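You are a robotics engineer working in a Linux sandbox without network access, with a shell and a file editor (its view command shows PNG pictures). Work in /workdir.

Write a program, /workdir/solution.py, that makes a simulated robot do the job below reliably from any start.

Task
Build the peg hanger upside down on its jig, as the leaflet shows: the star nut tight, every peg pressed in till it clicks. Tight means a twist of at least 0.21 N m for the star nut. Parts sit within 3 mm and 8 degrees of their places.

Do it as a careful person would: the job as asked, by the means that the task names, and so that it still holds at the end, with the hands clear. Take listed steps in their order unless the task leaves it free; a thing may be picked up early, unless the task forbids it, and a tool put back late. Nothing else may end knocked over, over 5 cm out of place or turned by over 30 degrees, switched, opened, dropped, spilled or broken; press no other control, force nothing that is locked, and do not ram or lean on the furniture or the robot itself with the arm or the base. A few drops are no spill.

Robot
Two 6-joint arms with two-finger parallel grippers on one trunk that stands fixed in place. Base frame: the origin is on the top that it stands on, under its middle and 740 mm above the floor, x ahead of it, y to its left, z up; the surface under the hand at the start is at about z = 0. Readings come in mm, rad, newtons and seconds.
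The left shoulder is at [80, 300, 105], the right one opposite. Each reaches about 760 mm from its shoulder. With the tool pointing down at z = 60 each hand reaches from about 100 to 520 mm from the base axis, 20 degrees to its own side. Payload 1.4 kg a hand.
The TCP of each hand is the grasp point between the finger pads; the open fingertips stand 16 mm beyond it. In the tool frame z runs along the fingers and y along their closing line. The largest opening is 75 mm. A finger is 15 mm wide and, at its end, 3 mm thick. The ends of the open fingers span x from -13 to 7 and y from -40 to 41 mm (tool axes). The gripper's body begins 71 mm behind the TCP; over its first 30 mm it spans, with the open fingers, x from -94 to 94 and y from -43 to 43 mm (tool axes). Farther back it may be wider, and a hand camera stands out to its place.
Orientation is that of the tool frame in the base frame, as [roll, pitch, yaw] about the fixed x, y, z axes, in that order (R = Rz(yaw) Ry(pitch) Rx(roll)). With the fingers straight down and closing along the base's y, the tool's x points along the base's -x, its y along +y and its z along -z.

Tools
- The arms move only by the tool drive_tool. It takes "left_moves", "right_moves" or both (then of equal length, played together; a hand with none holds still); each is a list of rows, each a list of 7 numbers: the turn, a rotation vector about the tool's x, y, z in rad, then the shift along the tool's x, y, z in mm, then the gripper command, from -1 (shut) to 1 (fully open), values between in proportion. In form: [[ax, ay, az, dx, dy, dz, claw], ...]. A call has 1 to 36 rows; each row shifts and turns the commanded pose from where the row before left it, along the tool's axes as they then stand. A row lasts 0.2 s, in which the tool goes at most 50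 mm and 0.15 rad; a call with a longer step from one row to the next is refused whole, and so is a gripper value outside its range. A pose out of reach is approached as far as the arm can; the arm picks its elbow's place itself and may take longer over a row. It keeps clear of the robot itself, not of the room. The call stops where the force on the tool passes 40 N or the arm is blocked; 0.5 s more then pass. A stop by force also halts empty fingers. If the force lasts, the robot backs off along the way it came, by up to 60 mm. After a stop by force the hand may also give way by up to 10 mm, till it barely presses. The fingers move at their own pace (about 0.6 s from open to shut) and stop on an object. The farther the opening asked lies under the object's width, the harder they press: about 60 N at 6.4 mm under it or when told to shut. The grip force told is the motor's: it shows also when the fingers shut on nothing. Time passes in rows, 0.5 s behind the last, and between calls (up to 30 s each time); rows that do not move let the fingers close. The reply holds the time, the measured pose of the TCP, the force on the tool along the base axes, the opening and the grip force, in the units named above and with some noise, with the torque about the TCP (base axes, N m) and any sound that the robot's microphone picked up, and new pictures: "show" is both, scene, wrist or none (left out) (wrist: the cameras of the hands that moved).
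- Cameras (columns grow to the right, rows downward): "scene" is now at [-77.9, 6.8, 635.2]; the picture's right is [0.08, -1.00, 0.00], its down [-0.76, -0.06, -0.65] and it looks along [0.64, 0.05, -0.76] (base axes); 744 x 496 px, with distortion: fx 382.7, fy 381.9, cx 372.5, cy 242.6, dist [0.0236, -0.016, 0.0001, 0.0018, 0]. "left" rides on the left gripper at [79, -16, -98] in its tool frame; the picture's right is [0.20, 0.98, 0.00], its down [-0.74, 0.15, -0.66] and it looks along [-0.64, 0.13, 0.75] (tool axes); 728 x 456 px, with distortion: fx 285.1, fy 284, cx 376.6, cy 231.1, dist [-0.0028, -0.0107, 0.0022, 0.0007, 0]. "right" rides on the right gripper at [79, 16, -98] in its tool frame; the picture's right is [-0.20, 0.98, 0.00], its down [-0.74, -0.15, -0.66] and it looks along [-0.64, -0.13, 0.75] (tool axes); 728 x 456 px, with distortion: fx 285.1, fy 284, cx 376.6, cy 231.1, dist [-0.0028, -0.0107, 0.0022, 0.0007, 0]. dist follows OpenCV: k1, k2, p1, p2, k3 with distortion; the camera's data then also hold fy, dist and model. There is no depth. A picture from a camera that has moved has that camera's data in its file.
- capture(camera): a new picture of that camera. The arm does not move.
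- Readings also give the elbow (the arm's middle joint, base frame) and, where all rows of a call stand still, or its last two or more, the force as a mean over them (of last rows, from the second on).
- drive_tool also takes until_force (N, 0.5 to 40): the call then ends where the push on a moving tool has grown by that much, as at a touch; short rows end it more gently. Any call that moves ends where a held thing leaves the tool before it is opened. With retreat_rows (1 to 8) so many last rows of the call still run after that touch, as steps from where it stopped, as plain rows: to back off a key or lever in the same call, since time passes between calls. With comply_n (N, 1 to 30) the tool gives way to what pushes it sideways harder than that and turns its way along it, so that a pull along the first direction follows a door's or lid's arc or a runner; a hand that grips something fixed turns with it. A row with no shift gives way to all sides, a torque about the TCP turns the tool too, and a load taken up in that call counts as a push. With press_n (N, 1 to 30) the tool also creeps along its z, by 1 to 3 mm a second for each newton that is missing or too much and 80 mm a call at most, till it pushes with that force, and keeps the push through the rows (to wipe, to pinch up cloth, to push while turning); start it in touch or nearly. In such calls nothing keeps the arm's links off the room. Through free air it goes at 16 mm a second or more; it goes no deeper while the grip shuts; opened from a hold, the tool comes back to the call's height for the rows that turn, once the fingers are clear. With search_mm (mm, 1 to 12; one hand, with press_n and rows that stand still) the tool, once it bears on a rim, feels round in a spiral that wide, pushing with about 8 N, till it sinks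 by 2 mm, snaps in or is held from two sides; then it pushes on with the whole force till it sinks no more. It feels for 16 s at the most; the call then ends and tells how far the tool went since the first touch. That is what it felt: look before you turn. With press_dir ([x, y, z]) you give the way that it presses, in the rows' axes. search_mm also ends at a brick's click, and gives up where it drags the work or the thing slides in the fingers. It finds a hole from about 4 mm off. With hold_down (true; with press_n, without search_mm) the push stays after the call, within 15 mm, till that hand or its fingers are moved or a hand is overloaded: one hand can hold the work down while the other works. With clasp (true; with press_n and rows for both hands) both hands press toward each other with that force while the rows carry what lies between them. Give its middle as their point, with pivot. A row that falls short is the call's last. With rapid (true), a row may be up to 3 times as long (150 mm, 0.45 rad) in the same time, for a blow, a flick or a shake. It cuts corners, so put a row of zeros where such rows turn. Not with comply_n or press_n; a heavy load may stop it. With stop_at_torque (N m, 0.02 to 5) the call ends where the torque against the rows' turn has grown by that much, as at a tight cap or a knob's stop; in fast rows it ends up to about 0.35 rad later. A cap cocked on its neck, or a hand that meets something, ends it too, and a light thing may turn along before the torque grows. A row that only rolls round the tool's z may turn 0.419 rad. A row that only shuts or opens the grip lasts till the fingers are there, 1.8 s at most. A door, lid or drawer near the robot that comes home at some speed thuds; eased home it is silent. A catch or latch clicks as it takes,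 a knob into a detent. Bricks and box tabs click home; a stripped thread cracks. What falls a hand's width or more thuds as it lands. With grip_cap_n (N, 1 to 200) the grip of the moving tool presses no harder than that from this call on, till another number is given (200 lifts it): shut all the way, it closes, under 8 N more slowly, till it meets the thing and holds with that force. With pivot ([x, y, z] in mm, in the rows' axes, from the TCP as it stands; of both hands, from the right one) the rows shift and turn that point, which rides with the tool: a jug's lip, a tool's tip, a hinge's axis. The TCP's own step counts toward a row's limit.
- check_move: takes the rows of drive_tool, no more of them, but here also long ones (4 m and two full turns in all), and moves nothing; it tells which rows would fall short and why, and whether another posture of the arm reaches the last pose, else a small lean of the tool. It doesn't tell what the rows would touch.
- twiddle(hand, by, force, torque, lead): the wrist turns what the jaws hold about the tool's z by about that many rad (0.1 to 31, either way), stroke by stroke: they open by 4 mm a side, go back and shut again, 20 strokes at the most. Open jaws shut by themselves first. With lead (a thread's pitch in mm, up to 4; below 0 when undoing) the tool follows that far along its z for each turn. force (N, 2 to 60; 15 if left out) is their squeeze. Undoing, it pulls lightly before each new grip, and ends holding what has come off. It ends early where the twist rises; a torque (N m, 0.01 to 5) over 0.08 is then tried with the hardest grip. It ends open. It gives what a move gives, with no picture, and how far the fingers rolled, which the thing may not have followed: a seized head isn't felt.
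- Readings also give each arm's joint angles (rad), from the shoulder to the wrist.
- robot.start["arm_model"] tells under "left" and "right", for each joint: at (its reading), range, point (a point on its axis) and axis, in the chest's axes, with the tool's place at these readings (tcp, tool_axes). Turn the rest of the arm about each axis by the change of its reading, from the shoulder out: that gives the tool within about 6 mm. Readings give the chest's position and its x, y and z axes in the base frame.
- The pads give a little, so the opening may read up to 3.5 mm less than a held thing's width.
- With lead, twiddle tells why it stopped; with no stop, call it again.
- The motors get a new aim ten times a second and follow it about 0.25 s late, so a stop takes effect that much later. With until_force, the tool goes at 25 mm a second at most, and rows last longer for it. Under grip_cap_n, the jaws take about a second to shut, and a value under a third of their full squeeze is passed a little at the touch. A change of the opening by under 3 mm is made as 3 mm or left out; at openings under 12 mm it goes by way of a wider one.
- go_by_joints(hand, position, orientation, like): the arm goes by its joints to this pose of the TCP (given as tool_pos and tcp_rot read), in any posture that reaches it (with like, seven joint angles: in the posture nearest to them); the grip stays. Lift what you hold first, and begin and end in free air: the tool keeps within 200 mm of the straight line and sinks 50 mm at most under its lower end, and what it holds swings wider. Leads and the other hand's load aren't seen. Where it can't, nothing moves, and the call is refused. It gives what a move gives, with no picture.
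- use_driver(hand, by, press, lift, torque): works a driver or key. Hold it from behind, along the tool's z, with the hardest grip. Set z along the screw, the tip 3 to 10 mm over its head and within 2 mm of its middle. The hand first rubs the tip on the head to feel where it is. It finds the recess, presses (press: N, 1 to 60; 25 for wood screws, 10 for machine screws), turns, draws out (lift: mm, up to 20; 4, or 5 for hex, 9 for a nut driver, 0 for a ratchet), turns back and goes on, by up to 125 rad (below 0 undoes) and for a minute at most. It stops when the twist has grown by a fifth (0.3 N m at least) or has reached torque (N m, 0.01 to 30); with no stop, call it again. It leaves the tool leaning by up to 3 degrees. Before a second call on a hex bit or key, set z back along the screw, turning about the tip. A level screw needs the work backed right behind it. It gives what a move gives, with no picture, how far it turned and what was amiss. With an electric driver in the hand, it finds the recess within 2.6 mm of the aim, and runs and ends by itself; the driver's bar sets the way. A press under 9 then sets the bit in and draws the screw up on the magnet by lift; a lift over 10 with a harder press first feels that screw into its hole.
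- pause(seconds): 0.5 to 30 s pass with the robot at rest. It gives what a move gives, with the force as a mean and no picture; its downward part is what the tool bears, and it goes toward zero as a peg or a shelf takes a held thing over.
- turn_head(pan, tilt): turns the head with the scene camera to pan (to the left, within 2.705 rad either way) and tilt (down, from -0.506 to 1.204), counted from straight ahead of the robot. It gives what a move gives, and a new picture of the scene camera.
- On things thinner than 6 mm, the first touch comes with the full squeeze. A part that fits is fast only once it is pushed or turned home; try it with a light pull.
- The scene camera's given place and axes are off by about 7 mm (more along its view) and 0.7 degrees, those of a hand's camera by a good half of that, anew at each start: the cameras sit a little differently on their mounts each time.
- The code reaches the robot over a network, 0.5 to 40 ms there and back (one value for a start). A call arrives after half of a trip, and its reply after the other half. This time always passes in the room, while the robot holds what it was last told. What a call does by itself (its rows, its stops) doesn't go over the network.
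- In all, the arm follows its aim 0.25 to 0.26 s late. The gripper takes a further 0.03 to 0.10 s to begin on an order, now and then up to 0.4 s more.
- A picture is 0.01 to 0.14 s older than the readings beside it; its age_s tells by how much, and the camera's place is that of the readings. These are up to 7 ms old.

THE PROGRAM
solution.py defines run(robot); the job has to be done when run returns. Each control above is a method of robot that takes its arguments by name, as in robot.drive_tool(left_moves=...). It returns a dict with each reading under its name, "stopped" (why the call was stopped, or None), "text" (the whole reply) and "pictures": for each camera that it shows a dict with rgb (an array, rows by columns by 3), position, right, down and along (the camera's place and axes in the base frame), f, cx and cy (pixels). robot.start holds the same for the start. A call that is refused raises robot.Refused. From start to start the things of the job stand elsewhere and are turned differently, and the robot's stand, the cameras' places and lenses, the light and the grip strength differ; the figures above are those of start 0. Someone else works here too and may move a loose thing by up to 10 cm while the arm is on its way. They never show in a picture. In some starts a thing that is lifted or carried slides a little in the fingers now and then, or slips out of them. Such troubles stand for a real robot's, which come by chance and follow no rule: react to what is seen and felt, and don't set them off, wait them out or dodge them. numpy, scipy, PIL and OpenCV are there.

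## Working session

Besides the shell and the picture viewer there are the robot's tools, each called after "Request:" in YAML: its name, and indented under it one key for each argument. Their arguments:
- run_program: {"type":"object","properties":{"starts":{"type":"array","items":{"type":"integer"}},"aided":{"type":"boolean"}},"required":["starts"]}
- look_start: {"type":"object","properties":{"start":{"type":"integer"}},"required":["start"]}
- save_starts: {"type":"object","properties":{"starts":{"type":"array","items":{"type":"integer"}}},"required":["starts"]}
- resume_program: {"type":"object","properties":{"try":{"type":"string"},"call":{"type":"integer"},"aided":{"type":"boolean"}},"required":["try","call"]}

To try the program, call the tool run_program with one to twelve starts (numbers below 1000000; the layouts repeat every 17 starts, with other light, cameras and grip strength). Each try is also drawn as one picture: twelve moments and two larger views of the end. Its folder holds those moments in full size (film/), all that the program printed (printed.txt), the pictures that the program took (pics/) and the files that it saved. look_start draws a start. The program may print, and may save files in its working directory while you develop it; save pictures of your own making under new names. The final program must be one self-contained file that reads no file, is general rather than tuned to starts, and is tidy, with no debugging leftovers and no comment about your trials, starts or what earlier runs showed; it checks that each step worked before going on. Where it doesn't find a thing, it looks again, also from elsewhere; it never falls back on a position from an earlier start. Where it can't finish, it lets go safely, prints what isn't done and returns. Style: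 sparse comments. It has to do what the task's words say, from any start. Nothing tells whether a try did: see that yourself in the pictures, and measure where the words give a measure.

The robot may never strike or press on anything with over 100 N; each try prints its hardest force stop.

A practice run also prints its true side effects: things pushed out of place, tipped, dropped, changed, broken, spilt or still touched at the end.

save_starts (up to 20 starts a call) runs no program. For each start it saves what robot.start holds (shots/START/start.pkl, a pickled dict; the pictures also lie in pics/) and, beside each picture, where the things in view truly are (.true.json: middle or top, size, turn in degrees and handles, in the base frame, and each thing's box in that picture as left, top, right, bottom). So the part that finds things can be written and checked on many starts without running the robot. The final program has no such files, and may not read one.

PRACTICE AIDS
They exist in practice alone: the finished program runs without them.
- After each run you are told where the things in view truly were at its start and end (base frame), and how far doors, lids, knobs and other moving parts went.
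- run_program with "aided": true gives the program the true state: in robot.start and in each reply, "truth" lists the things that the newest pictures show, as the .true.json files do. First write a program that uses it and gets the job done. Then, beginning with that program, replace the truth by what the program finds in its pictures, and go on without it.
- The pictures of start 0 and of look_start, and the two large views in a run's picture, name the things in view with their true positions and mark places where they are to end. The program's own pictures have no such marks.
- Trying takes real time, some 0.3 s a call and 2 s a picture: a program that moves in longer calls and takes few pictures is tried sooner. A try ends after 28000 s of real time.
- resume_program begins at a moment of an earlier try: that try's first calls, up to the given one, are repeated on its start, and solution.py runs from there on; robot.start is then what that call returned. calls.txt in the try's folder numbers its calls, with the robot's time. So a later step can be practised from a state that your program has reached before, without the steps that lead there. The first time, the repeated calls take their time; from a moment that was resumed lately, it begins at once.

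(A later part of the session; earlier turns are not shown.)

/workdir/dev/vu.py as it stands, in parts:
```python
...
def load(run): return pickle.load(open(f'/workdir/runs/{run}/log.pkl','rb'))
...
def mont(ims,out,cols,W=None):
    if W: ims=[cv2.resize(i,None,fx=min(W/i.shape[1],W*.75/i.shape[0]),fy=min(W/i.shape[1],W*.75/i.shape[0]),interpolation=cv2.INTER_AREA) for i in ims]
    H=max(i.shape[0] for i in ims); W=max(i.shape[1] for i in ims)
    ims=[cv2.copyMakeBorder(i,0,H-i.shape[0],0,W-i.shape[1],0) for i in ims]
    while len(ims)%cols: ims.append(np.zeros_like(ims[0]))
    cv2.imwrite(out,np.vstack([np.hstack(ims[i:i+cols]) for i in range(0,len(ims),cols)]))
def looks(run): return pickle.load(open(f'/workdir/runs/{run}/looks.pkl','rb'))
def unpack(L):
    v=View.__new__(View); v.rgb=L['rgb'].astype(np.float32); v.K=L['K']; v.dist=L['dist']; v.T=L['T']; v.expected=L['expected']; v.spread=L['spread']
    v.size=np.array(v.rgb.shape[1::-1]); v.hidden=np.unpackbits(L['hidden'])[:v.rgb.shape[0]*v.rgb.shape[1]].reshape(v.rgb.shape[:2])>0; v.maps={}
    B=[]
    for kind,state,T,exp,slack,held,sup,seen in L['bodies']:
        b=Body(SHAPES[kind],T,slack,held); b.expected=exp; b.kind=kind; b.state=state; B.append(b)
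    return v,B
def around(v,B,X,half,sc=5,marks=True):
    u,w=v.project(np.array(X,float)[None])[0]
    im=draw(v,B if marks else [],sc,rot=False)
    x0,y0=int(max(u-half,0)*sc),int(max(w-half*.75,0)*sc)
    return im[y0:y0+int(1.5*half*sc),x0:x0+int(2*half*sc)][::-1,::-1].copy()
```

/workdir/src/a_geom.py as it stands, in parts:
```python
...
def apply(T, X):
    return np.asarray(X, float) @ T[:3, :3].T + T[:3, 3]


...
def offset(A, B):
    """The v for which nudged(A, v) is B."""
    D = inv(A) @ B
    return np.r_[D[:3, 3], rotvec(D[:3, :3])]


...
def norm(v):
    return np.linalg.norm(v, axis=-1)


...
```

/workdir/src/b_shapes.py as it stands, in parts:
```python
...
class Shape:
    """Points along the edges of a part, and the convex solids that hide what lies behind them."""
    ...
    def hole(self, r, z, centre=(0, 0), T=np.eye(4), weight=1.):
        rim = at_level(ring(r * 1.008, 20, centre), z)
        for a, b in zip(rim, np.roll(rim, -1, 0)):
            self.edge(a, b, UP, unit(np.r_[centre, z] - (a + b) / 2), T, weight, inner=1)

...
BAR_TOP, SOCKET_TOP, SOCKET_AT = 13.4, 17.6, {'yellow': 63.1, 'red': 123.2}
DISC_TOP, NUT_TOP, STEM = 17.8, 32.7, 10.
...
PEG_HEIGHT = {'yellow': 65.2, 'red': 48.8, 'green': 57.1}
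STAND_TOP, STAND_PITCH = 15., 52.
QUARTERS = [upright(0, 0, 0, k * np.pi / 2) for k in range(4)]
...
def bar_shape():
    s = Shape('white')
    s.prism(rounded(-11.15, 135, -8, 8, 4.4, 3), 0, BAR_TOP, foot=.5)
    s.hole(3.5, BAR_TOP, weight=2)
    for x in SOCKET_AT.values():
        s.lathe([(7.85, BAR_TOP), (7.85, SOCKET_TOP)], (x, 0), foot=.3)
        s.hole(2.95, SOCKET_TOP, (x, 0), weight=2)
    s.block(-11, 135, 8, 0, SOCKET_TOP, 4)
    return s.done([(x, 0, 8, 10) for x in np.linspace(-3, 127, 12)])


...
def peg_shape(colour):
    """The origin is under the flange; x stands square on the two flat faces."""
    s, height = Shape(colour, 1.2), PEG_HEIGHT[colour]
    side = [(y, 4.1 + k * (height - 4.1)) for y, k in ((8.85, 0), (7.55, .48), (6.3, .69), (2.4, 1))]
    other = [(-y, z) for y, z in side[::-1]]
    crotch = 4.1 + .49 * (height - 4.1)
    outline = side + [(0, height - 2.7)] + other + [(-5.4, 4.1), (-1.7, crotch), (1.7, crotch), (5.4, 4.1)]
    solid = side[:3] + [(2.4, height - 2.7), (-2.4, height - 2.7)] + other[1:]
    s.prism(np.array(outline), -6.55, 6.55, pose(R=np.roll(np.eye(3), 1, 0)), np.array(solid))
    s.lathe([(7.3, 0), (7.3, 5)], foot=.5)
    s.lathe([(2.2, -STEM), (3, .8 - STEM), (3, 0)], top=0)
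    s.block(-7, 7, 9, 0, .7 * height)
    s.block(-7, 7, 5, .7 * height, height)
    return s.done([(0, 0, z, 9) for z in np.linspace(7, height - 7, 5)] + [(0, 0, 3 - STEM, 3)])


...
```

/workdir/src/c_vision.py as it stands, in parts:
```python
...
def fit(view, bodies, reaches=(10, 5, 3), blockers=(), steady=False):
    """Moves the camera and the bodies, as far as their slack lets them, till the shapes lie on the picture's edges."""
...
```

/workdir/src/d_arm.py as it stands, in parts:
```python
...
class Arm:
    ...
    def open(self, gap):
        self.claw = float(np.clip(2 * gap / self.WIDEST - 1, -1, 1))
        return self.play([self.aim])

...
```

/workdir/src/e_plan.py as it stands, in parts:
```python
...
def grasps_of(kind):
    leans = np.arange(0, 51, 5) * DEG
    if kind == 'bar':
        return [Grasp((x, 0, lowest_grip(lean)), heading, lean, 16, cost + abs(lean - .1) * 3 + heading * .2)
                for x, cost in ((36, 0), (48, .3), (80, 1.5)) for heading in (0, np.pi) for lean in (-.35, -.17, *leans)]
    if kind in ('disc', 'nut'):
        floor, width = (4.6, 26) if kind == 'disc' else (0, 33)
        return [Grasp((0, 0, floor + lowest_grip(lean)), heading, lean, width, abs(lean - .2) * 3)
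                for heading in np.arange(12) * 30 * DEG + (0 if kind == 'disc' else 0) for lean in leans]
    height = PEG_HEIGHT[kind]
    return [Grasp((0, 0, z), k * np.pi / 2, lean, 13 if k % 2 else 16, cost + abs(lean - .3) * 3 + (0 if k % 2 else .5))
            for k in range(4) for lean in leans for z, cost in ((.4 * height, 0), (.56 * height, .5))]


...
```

View /tmp/o.png

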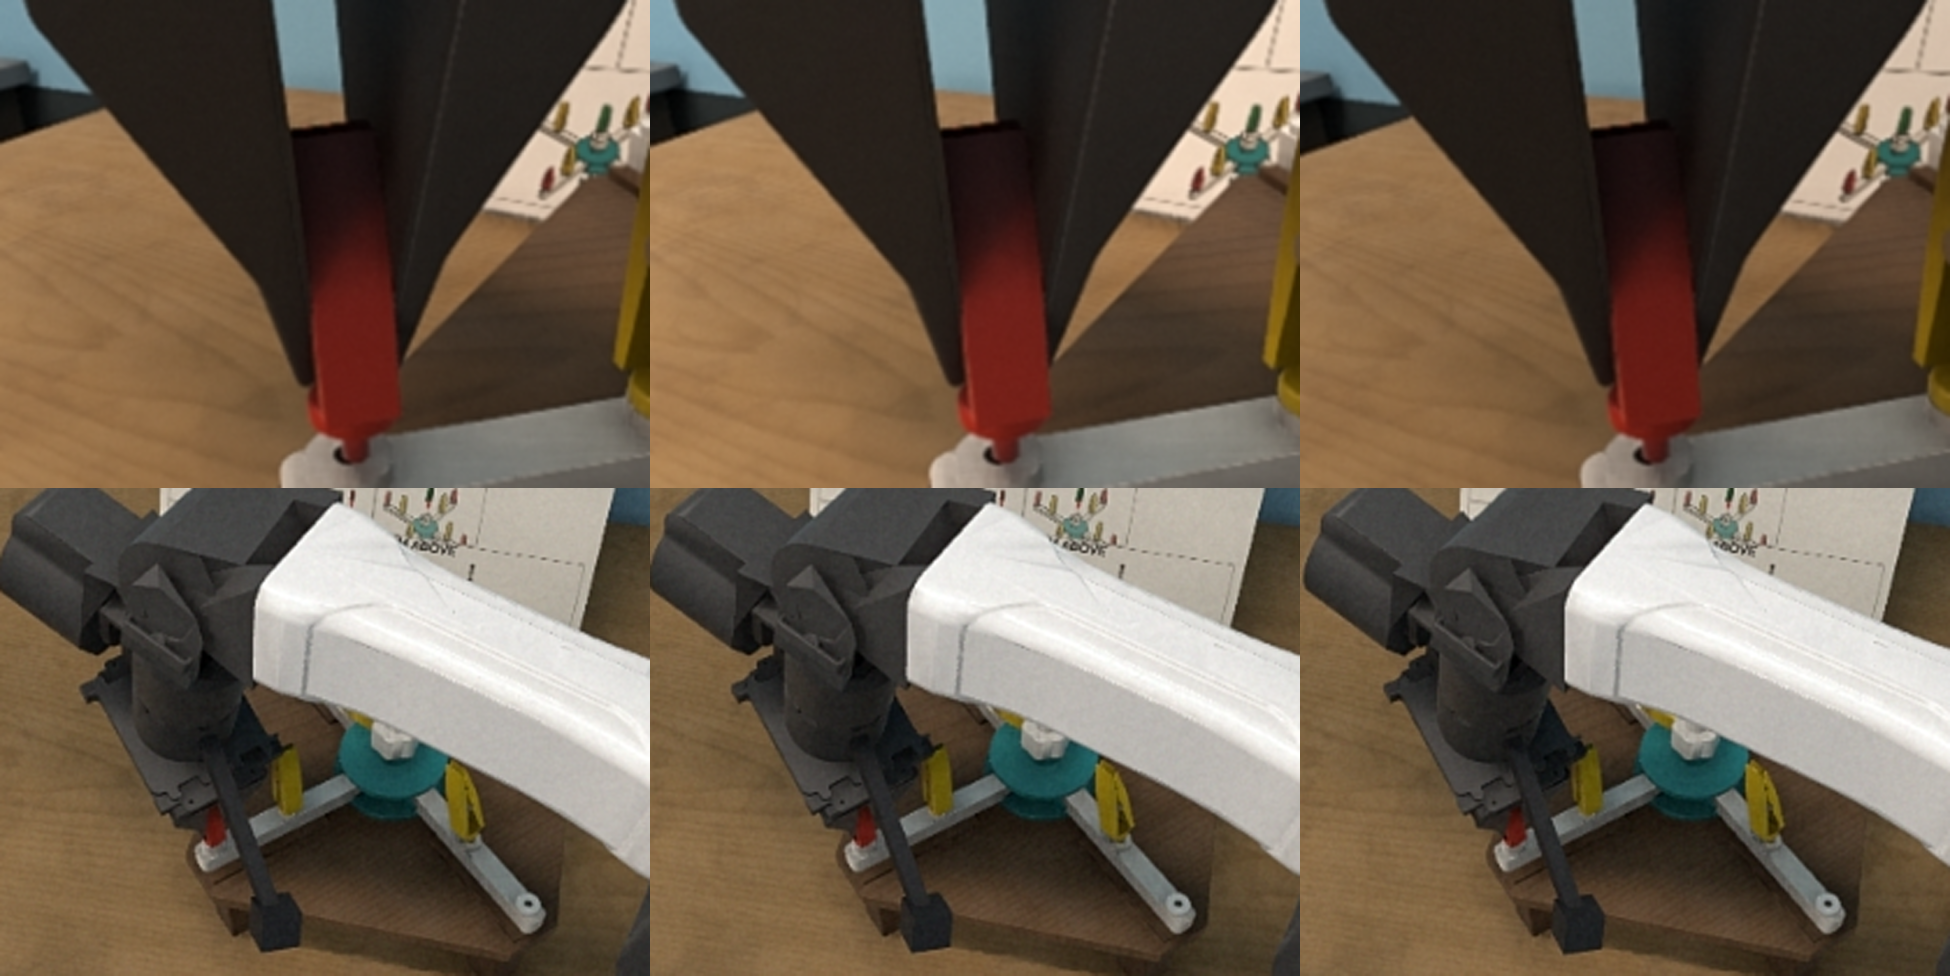

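```bash
cd /workdir && egrep "look#|hold moved|track miss" runs/020_start0/trace.txt | awk -F'[][]' '$2>=770 && $2<=790' | cut -c1-190; cat > /tmp/v1.py <<'E'
exec(open('/workdir/dev/vu.py').read())
L=looks('020_start0')
ims=[]
sel=[l for l in L if any(b[5] for b in l['bodies'])]
sel=[l for l in sel if l['n'] in range(612,620) or l['n'] in range(663,668) or l['n'] in range(696,702) or l['n'] in range(736,742) or l['n'] in range(777,785)]
for l in sel:
    v,B=unpack(l); b=[b for b in B if b.held]
    T=v.T@b[0].T
    X=apply(T,[0,0,-8]); d=norm(X-v.T[:3,3]); h=20*285/d
    print(l['n'],d)
    ims+= [around(v,B,X,h,8)]
mont(ims,'/tmp/o.png',3,660)
E
python /tmp/v1.py
```

```text
[772] look#23 r cam [ 0.2 -0.1  0.1  0.0  0.0  0.1] ji:0.74/21 st:0.82/46 re:0.62/106 gr:0.80/158 ba:0.66/32 re*:0.61/51
[772]       hold moved (tool axes) [ 0.3 -0.0 -2.9] [-0.5 -1.3  1.2] part at [-241.6 -177.1   57.0] [ 0.1  0.4 37.2]
[774] look#24 r cam [-0.3 -1.8  0.6  0.2 -0.1 -0.4] hu:0.70/83 ji:0.76/84 ye:0.78/178 ye:0.06/115 ye:0.85/22 ba:0.82/208 ba:0.85/21 ba:0.32/88 di:0.70/96 nu:0.76/129 ba:0.79/19 re*:0.47/50
[774]       hold moved (tool axes) [-0.1 -0.2 -0.1] [-0.1 -0.8  0.2] part at [  4.0 147.3 155.1] [-2.1 -4.0 88.2]
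[776]       track miss [-0.2 -0.4 -0.3 -0.2  0.0  0.2] lead [ 0.6  0.8 -0.9] F [-0.5 -3.9 -1.6]
[777]       track miss [ 0.4 -0.5 -2.5 -0.4  0.3 -0.2] lead [ 0.7  1.0 -0.6] F [ 3.4 13.8  5.1]
[778]       track miss [ 0.2 -0.3 -1.3 -0.4  0.3 -0.2] lead [0.5 1.4 0.8] F [2.4 9.8 5.1]
[779] look#25 r cam [ 0.0 -0.6  0.4  0.1 -0.0 -0.1] hu:0.71/87 ji:0.71/71 ye:0.76/206 ye:0.11/94 ba:0.80/215 ba:0.87/12 ba:0.36/65 di:0.74/96 nu:0.72/132 ba:0.79/13 re*:0.51/52
[779]       hold moved (tool axes) [-0.0  0.0 -0.2] [ 0.1 -1.3  0.2] part at [  2.9 149.2 124.1] [-0.8 -0.6 88.1]
[780]       track miss [-1.6  0.3  2.0  0.4 -0.4 -0.1] lead [0.4 1.6 1.5] F [ 0.2 -0.7 -2.1]
[781]       track miss [ 0.5 -0.2  1.9  0.4 -0.1  0.0] lead [1.7 1.3 0.0] F [-1.5 -1.7 -0.2]
[782]       track miss [ 0.5  0.6 -0.5 -0.1  0.0  0.1] lead [ 1.3  1.5 -1.3] F [ -3.5 -10.1  -5.6]
[783]       track miss [ 0.7  0.3 -0.4 -0.1  0.0  0.1] lead [ 0.8  1.0 -0.8] F [0.5 0.5 1.1]
[784]       track miss [ 0.0  0.0 -0.1 -0.2  0.0  0.2] lead [ 0.3  0.8 -0.5] F [-1.5 -3.1 -2.2]
[785]       track miss [-0.3  0.1 -0.6 -0.2  0.1  0.2] lead [ 0.2  0.8 -0.4] F [1.7 4.6 3.0]
[786]       track miss [-0.4 -0.0  1.6 -0.1  0.0  0.2] lead [ 0.3  0.7 -0.4] F [-0.1  2.5  0.9]
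[787]       track miss [-0.3 -0.2  4.1  0.2 -0.1  0.1] lead [ 0.3  0.7 -0.3] F [1.0 4.1 3.3]
616 143.2902685966435
665 144.222606892551
699 138.89467925677792
739 148.73543420782636
779 136.74579709202862
```

View /tmp/o.png

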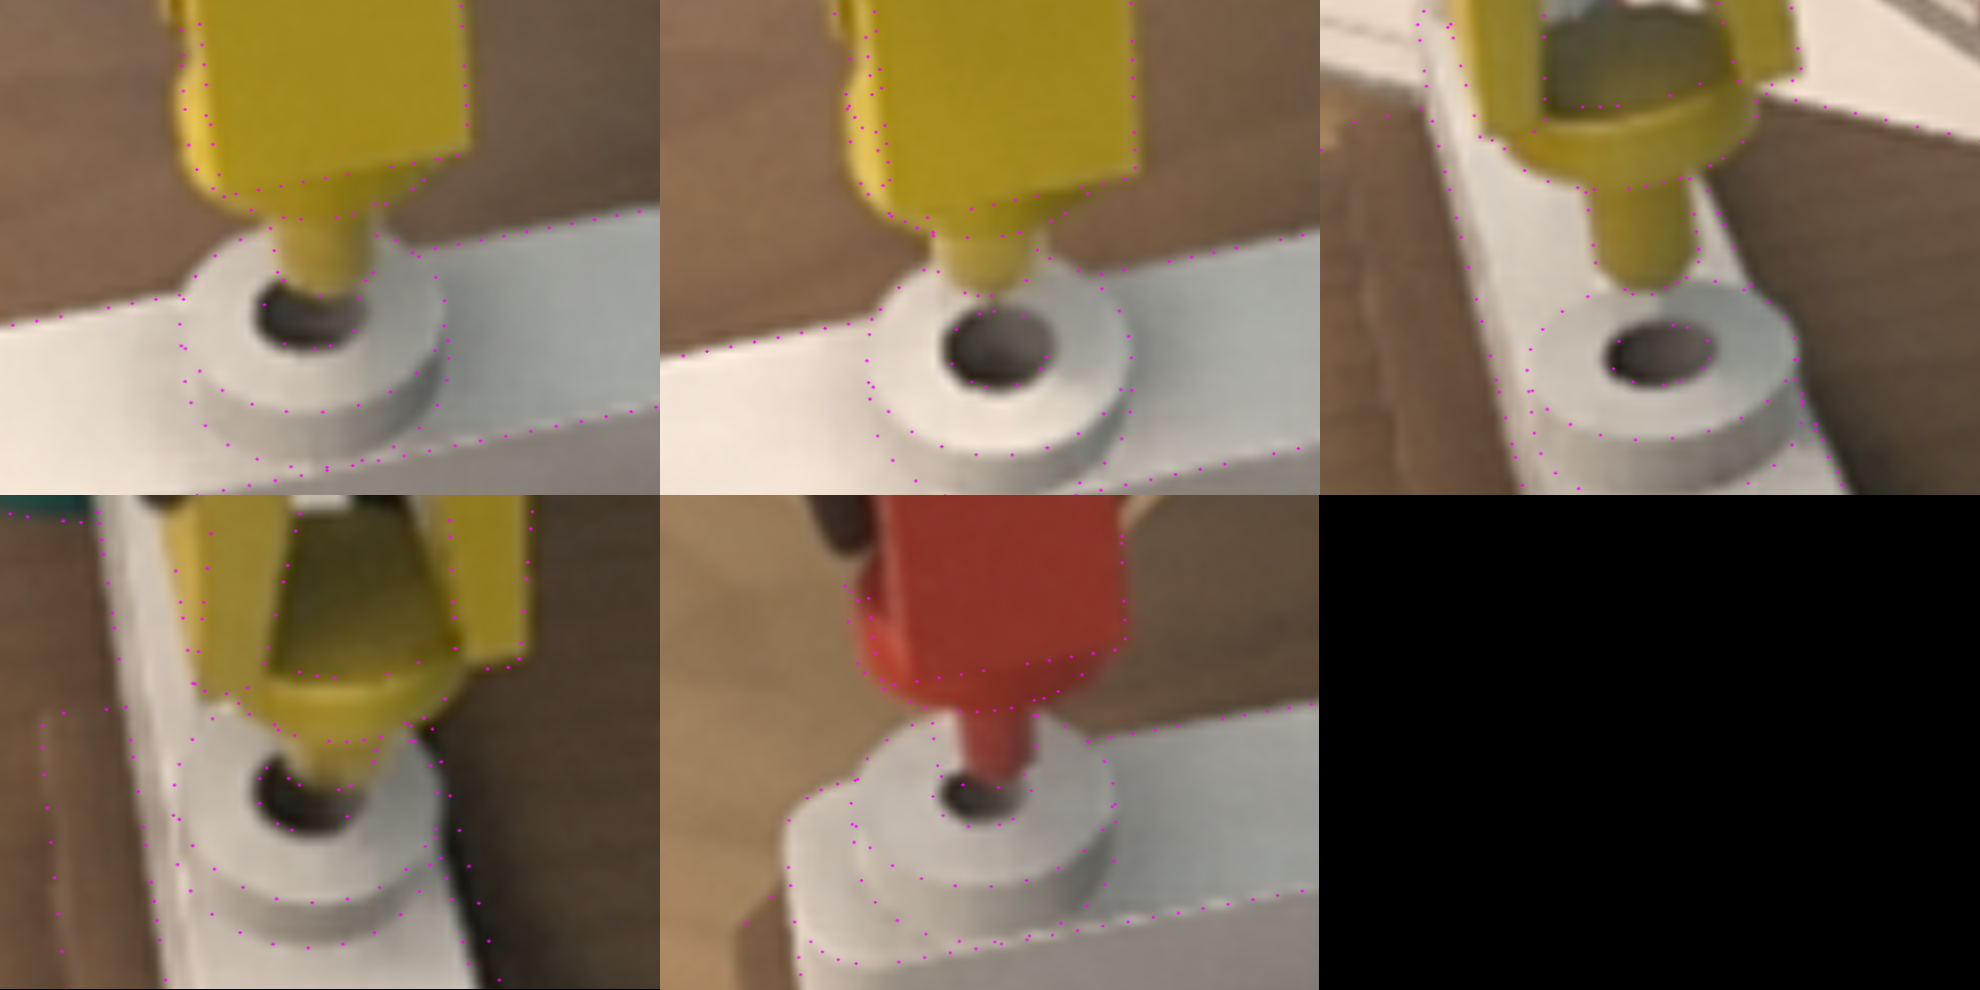

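```bash
cd /workdir && python - <<'E'
import pickle,numpy as np
np.set_printoptions(suppress=True,precision=1,linewidth=200)
C=pickle.load(open('runs/020_start0/calls.pkl','rb'))
for i,(t,k,r) in enumerate(C[:34]):
    print(i+608,t[:7],len(k.get('right_moves',[])),r['t'],r.get('right_tool_pos'),r.get('right_force'),r.get('right_mean force'))
E
```

```text
608 pause 0 744.1 [265.9, -295.6, 88.3] [-0.3, 0.1, -0.5] [0.19, -0.19, -1.04]
609 turn_he 0 745.3 [265.9, -295.6, 88.3] [-1.5, 0.3, -1.2] None
610 drive_t 20 749.9 [264.9, 103.6, 189.1] [-3.4, -5.6, -4.2] NoneTraceback (most recent call last):
  File "<stdin>", line 5, in <module>
KeyError: 't'
```

```bash
cd /workdir && python - <<'E'
import pickle,numpy as np
C=pickle.load(open('runs/020_start0/calls.pkl','rb'))
print(C[3][2])
for i,(t,k,r) in enumerate(C[:34]):
    if 't' in r: print(i+608,t[:7],len(k.get('right_moves',[])),r['t'],r.get('right_tool_pos'),r.get('right_tcp_rot'),r.get('right_force'),r.get('right_mean force'))
E
cat runs/020_start0/pics/850_right.json
```

```text
{'stopped': None, 'text': 'taken', 'taken': ''}
608 pause 0 744.1 [265.9, -295.6, 88.3] [3.136, 0.398, 3.135] [-0.3, 0.1, -0.5] [0.19, -0.19, -1.04]
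609 turn_he 0 745.3 [265.9, -295.6, 88.3] [3.136, 0.398, 3.135] [-1.5, 0.3, -1.2] None
610 drive_t 20 749.9 [264.9, 103.6, 189.1] [-3.126, 0.396, -2.368] [-3.4, -5.6, -4.2] None
612 drive_t 4 751.5 [263.7, 105.7, 165.3] [-3.134, 0.399, -2.382] [-2.1, -3.5, -2.1] None
613 drive_t 1 752.2 [264.1, 105.1, 164.8] [-3.138, 0.408, -2.391] [4.7, 11.9, 4.2] None
614 drive_t 1 752.9 [263.7, 106.3, 161.6] [-3.14, 0.408, -2.388] [2.7, 6.8, 4.1] None
615 drive_t 1 753.7 [263.4, 105.9, 159.6] [-3.14, 0.407, -2.388] [1.0, 3.3, 0.8] None
617 drive_t 1 754.6 [262.1, 106.6, 159.9] [-3.14, 0.408, -2.388] [4.1, 7.7, 3.2] None
618 drive_t 1 755.4 [263.1, 106.8, 159.0] [-3.141, 0.41, -2.39] [0.8, 1.6, 1.1] None
619 drive_t 1 756.1 [263.8, 106.7, 156.2] [-3.142, 0.412, -2.391] [4.7, 11.4, 4.7] None
620 drive_t 1 756.9 [262.2, 107.4, 155.3] [-3.141, 0.419, -2.388] [5.6, 9.8, 5.9] None
621 drive_t 1 757.6 [262.6, 107.3, 154.4] [3.14, 0.421, -2.389] [-0.3, -0.3, 0.4] None
622 drive_t 1 758.3 [263.0, 107.0, 153.6] [3.141, 0.415, -2.388] [1.2, 2.5, 4.2] None
625 drive_t 1 759.2 [262.2, 107.0, 152.0] [-3.14, 0.41, -2.386] [1.3, 5.7, 10.5] None
628 drive_t 1 760.0 [261.9, 106.9, 149.8] [-3.137, 0.405, -2.382] [-1.4, -4.1, 5.2] None
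631 drive_t 1 760.8 [262.2, 106.5, 148.5] [-3.138, 0.41, -2.384] [2.6, 2.4, 15.5] None
634 drive_t 1 761.7 [262.3, 104.9, 147.0] [-3.136, 0.403, -2.386] [-2.2, -5.6, 11.2] None
637 drive_t 1 762.5 [260.4, 105.6, 142.8] [-3.131, 0.398, -2.38] [1.3, -0.3, 17.3] None
640 drive_t 10 765.1 [262.3, 107.5, 145.8] [-3.14, 0.415, -2.388] [-2.2, -3.8, -1.7] None
641 drive_t 1 766.1 [262.2, 106.9, 144.4] [-3.14, 0.412, -2.389] [1.9, 2.2, 0.7] [1.77, 3.44, 1.45]
{"position": [134.0, 82.8, 209.0], "right": [-0.5498, 0.8324, 0.0691], "down": [0.4224, 0.2057, 0.8828], "along": [0.7206, 0.5145, -0.4647], "f": 285.1, "cx": 376.6, "cy": 231.1, "fy": 284.0, "dist": [-0.0028, -0.0107, 0.0022, 0.0007, 0], "model": "radial", "age_s": 0.049}
```

```bash
cd /workdir && python - <<'E'
def sub(path, old, new, count=1):
    s=open(path).read(); assert s.count(old)>=1, (path, old); open(path,'w').write(s.replace(old,new,count))
sub('src/b_shapes.py',"STAND_TOP, STAND_PITCH","PEG_WIDTH = {'yellow': 13.1, 'red': 11., 'green': 12.}\nSTEM_RADIUS = {'yellow': 2.95, 'red': 2.2, 'green': 3.7}\nSTAND_TOP, STAND_PITCH")
sub('src/b_shapes.py',"    for x in SOCKET_AT.values():\n","    for colour, x in SOCKET_AT.items():\n")
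sub('src/b_shapes.py',"s.hole(2.95, SOCKET_TOP","s.hole(STEM_RADIUS[colour] + .45, SOCKET_TOP")
sub('src/b_shapes.py',"s, height = Shape(colour, 1.2), PEG_HEIGHT[colour]","s, height, half, r = Shape(colour, 1.2), PEG_HEIGHT[colour], PEG_WIDTH[colour] / 2, STEM_RADIUS[colour]")
sub('src/b_shapes.py',"-6.55, 6.55,","-half, half,")
sub('src/b_shapes.py',"[(2.2, -STEM), (3, .8 - STEM), (3, 0)], top=0)","[(r - .7, -STEM), (r, .8 - STEM), (r, 0)], top=0, weight=2)")
sub('src/e_plan.py',"13 if k % 2 else 16,","PEG_WIDTH[kind] if k % 2 else 16,")
E
cat > /tmp/v1.py <<'E'
exec(open('/workdir/dev/vu.py').read())
L=looks('020_start0')
ims=[]
for l in L:
    if l['n'] not in (616,699,772,779): continue
    v,B=unpack(l); b=[b for b in B if b.held][0]; b.slack=b.slack*4
    fit(v,[b for b in B if b.kind!='yellow' or b.held],(5,3,3)); print(l['n'],b.support,offset(b.expected,b.T)*[1,1,1,57,57,57])
    T=v.T@b.T
    X=apply(T,[0,0,-3]); d=norm(X-v.T[:3,3]); h=22*285/d
    ims+= [around(v,B,X,h,8)]
    if l['n']==772:
        g=[b for b in B if b.kind=='green'][0]; X=apply(g.T,[0,0,28]); ims.append(around(v,B,X,55*285/norm(X-v.T[:3,3]),6)); print('green',g.support)
        g=[b for b in B if b.kind=='red' and not b.held][0]; X=apply(g.T,[0,0,24]); ims.append(around(v,B,X,50*285/norm(X-v.T[:3,3]),6)); print('red',g.support)
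mont(ims,'/tmp/o.png',3,660)
E
python /tmp/v1.py
```

```text
616 0.5469194648775166 [ 0.07  0.11 -0.1  -0.31  0.31 -0.51]
699 0.5233190038523431 [ 1.66 -0.49  0.27 -1.09 -0.98 -0.88]
772 0.6664004622801456 [-0.81  2.2   2.94 -2.22 -1.92 -0.37]
green 0.7567761493989157
red 0.613075505445179
779 0.5557971128151818 [-0.69  0.66  0.44 -1.08 -1.01  0.52]
```

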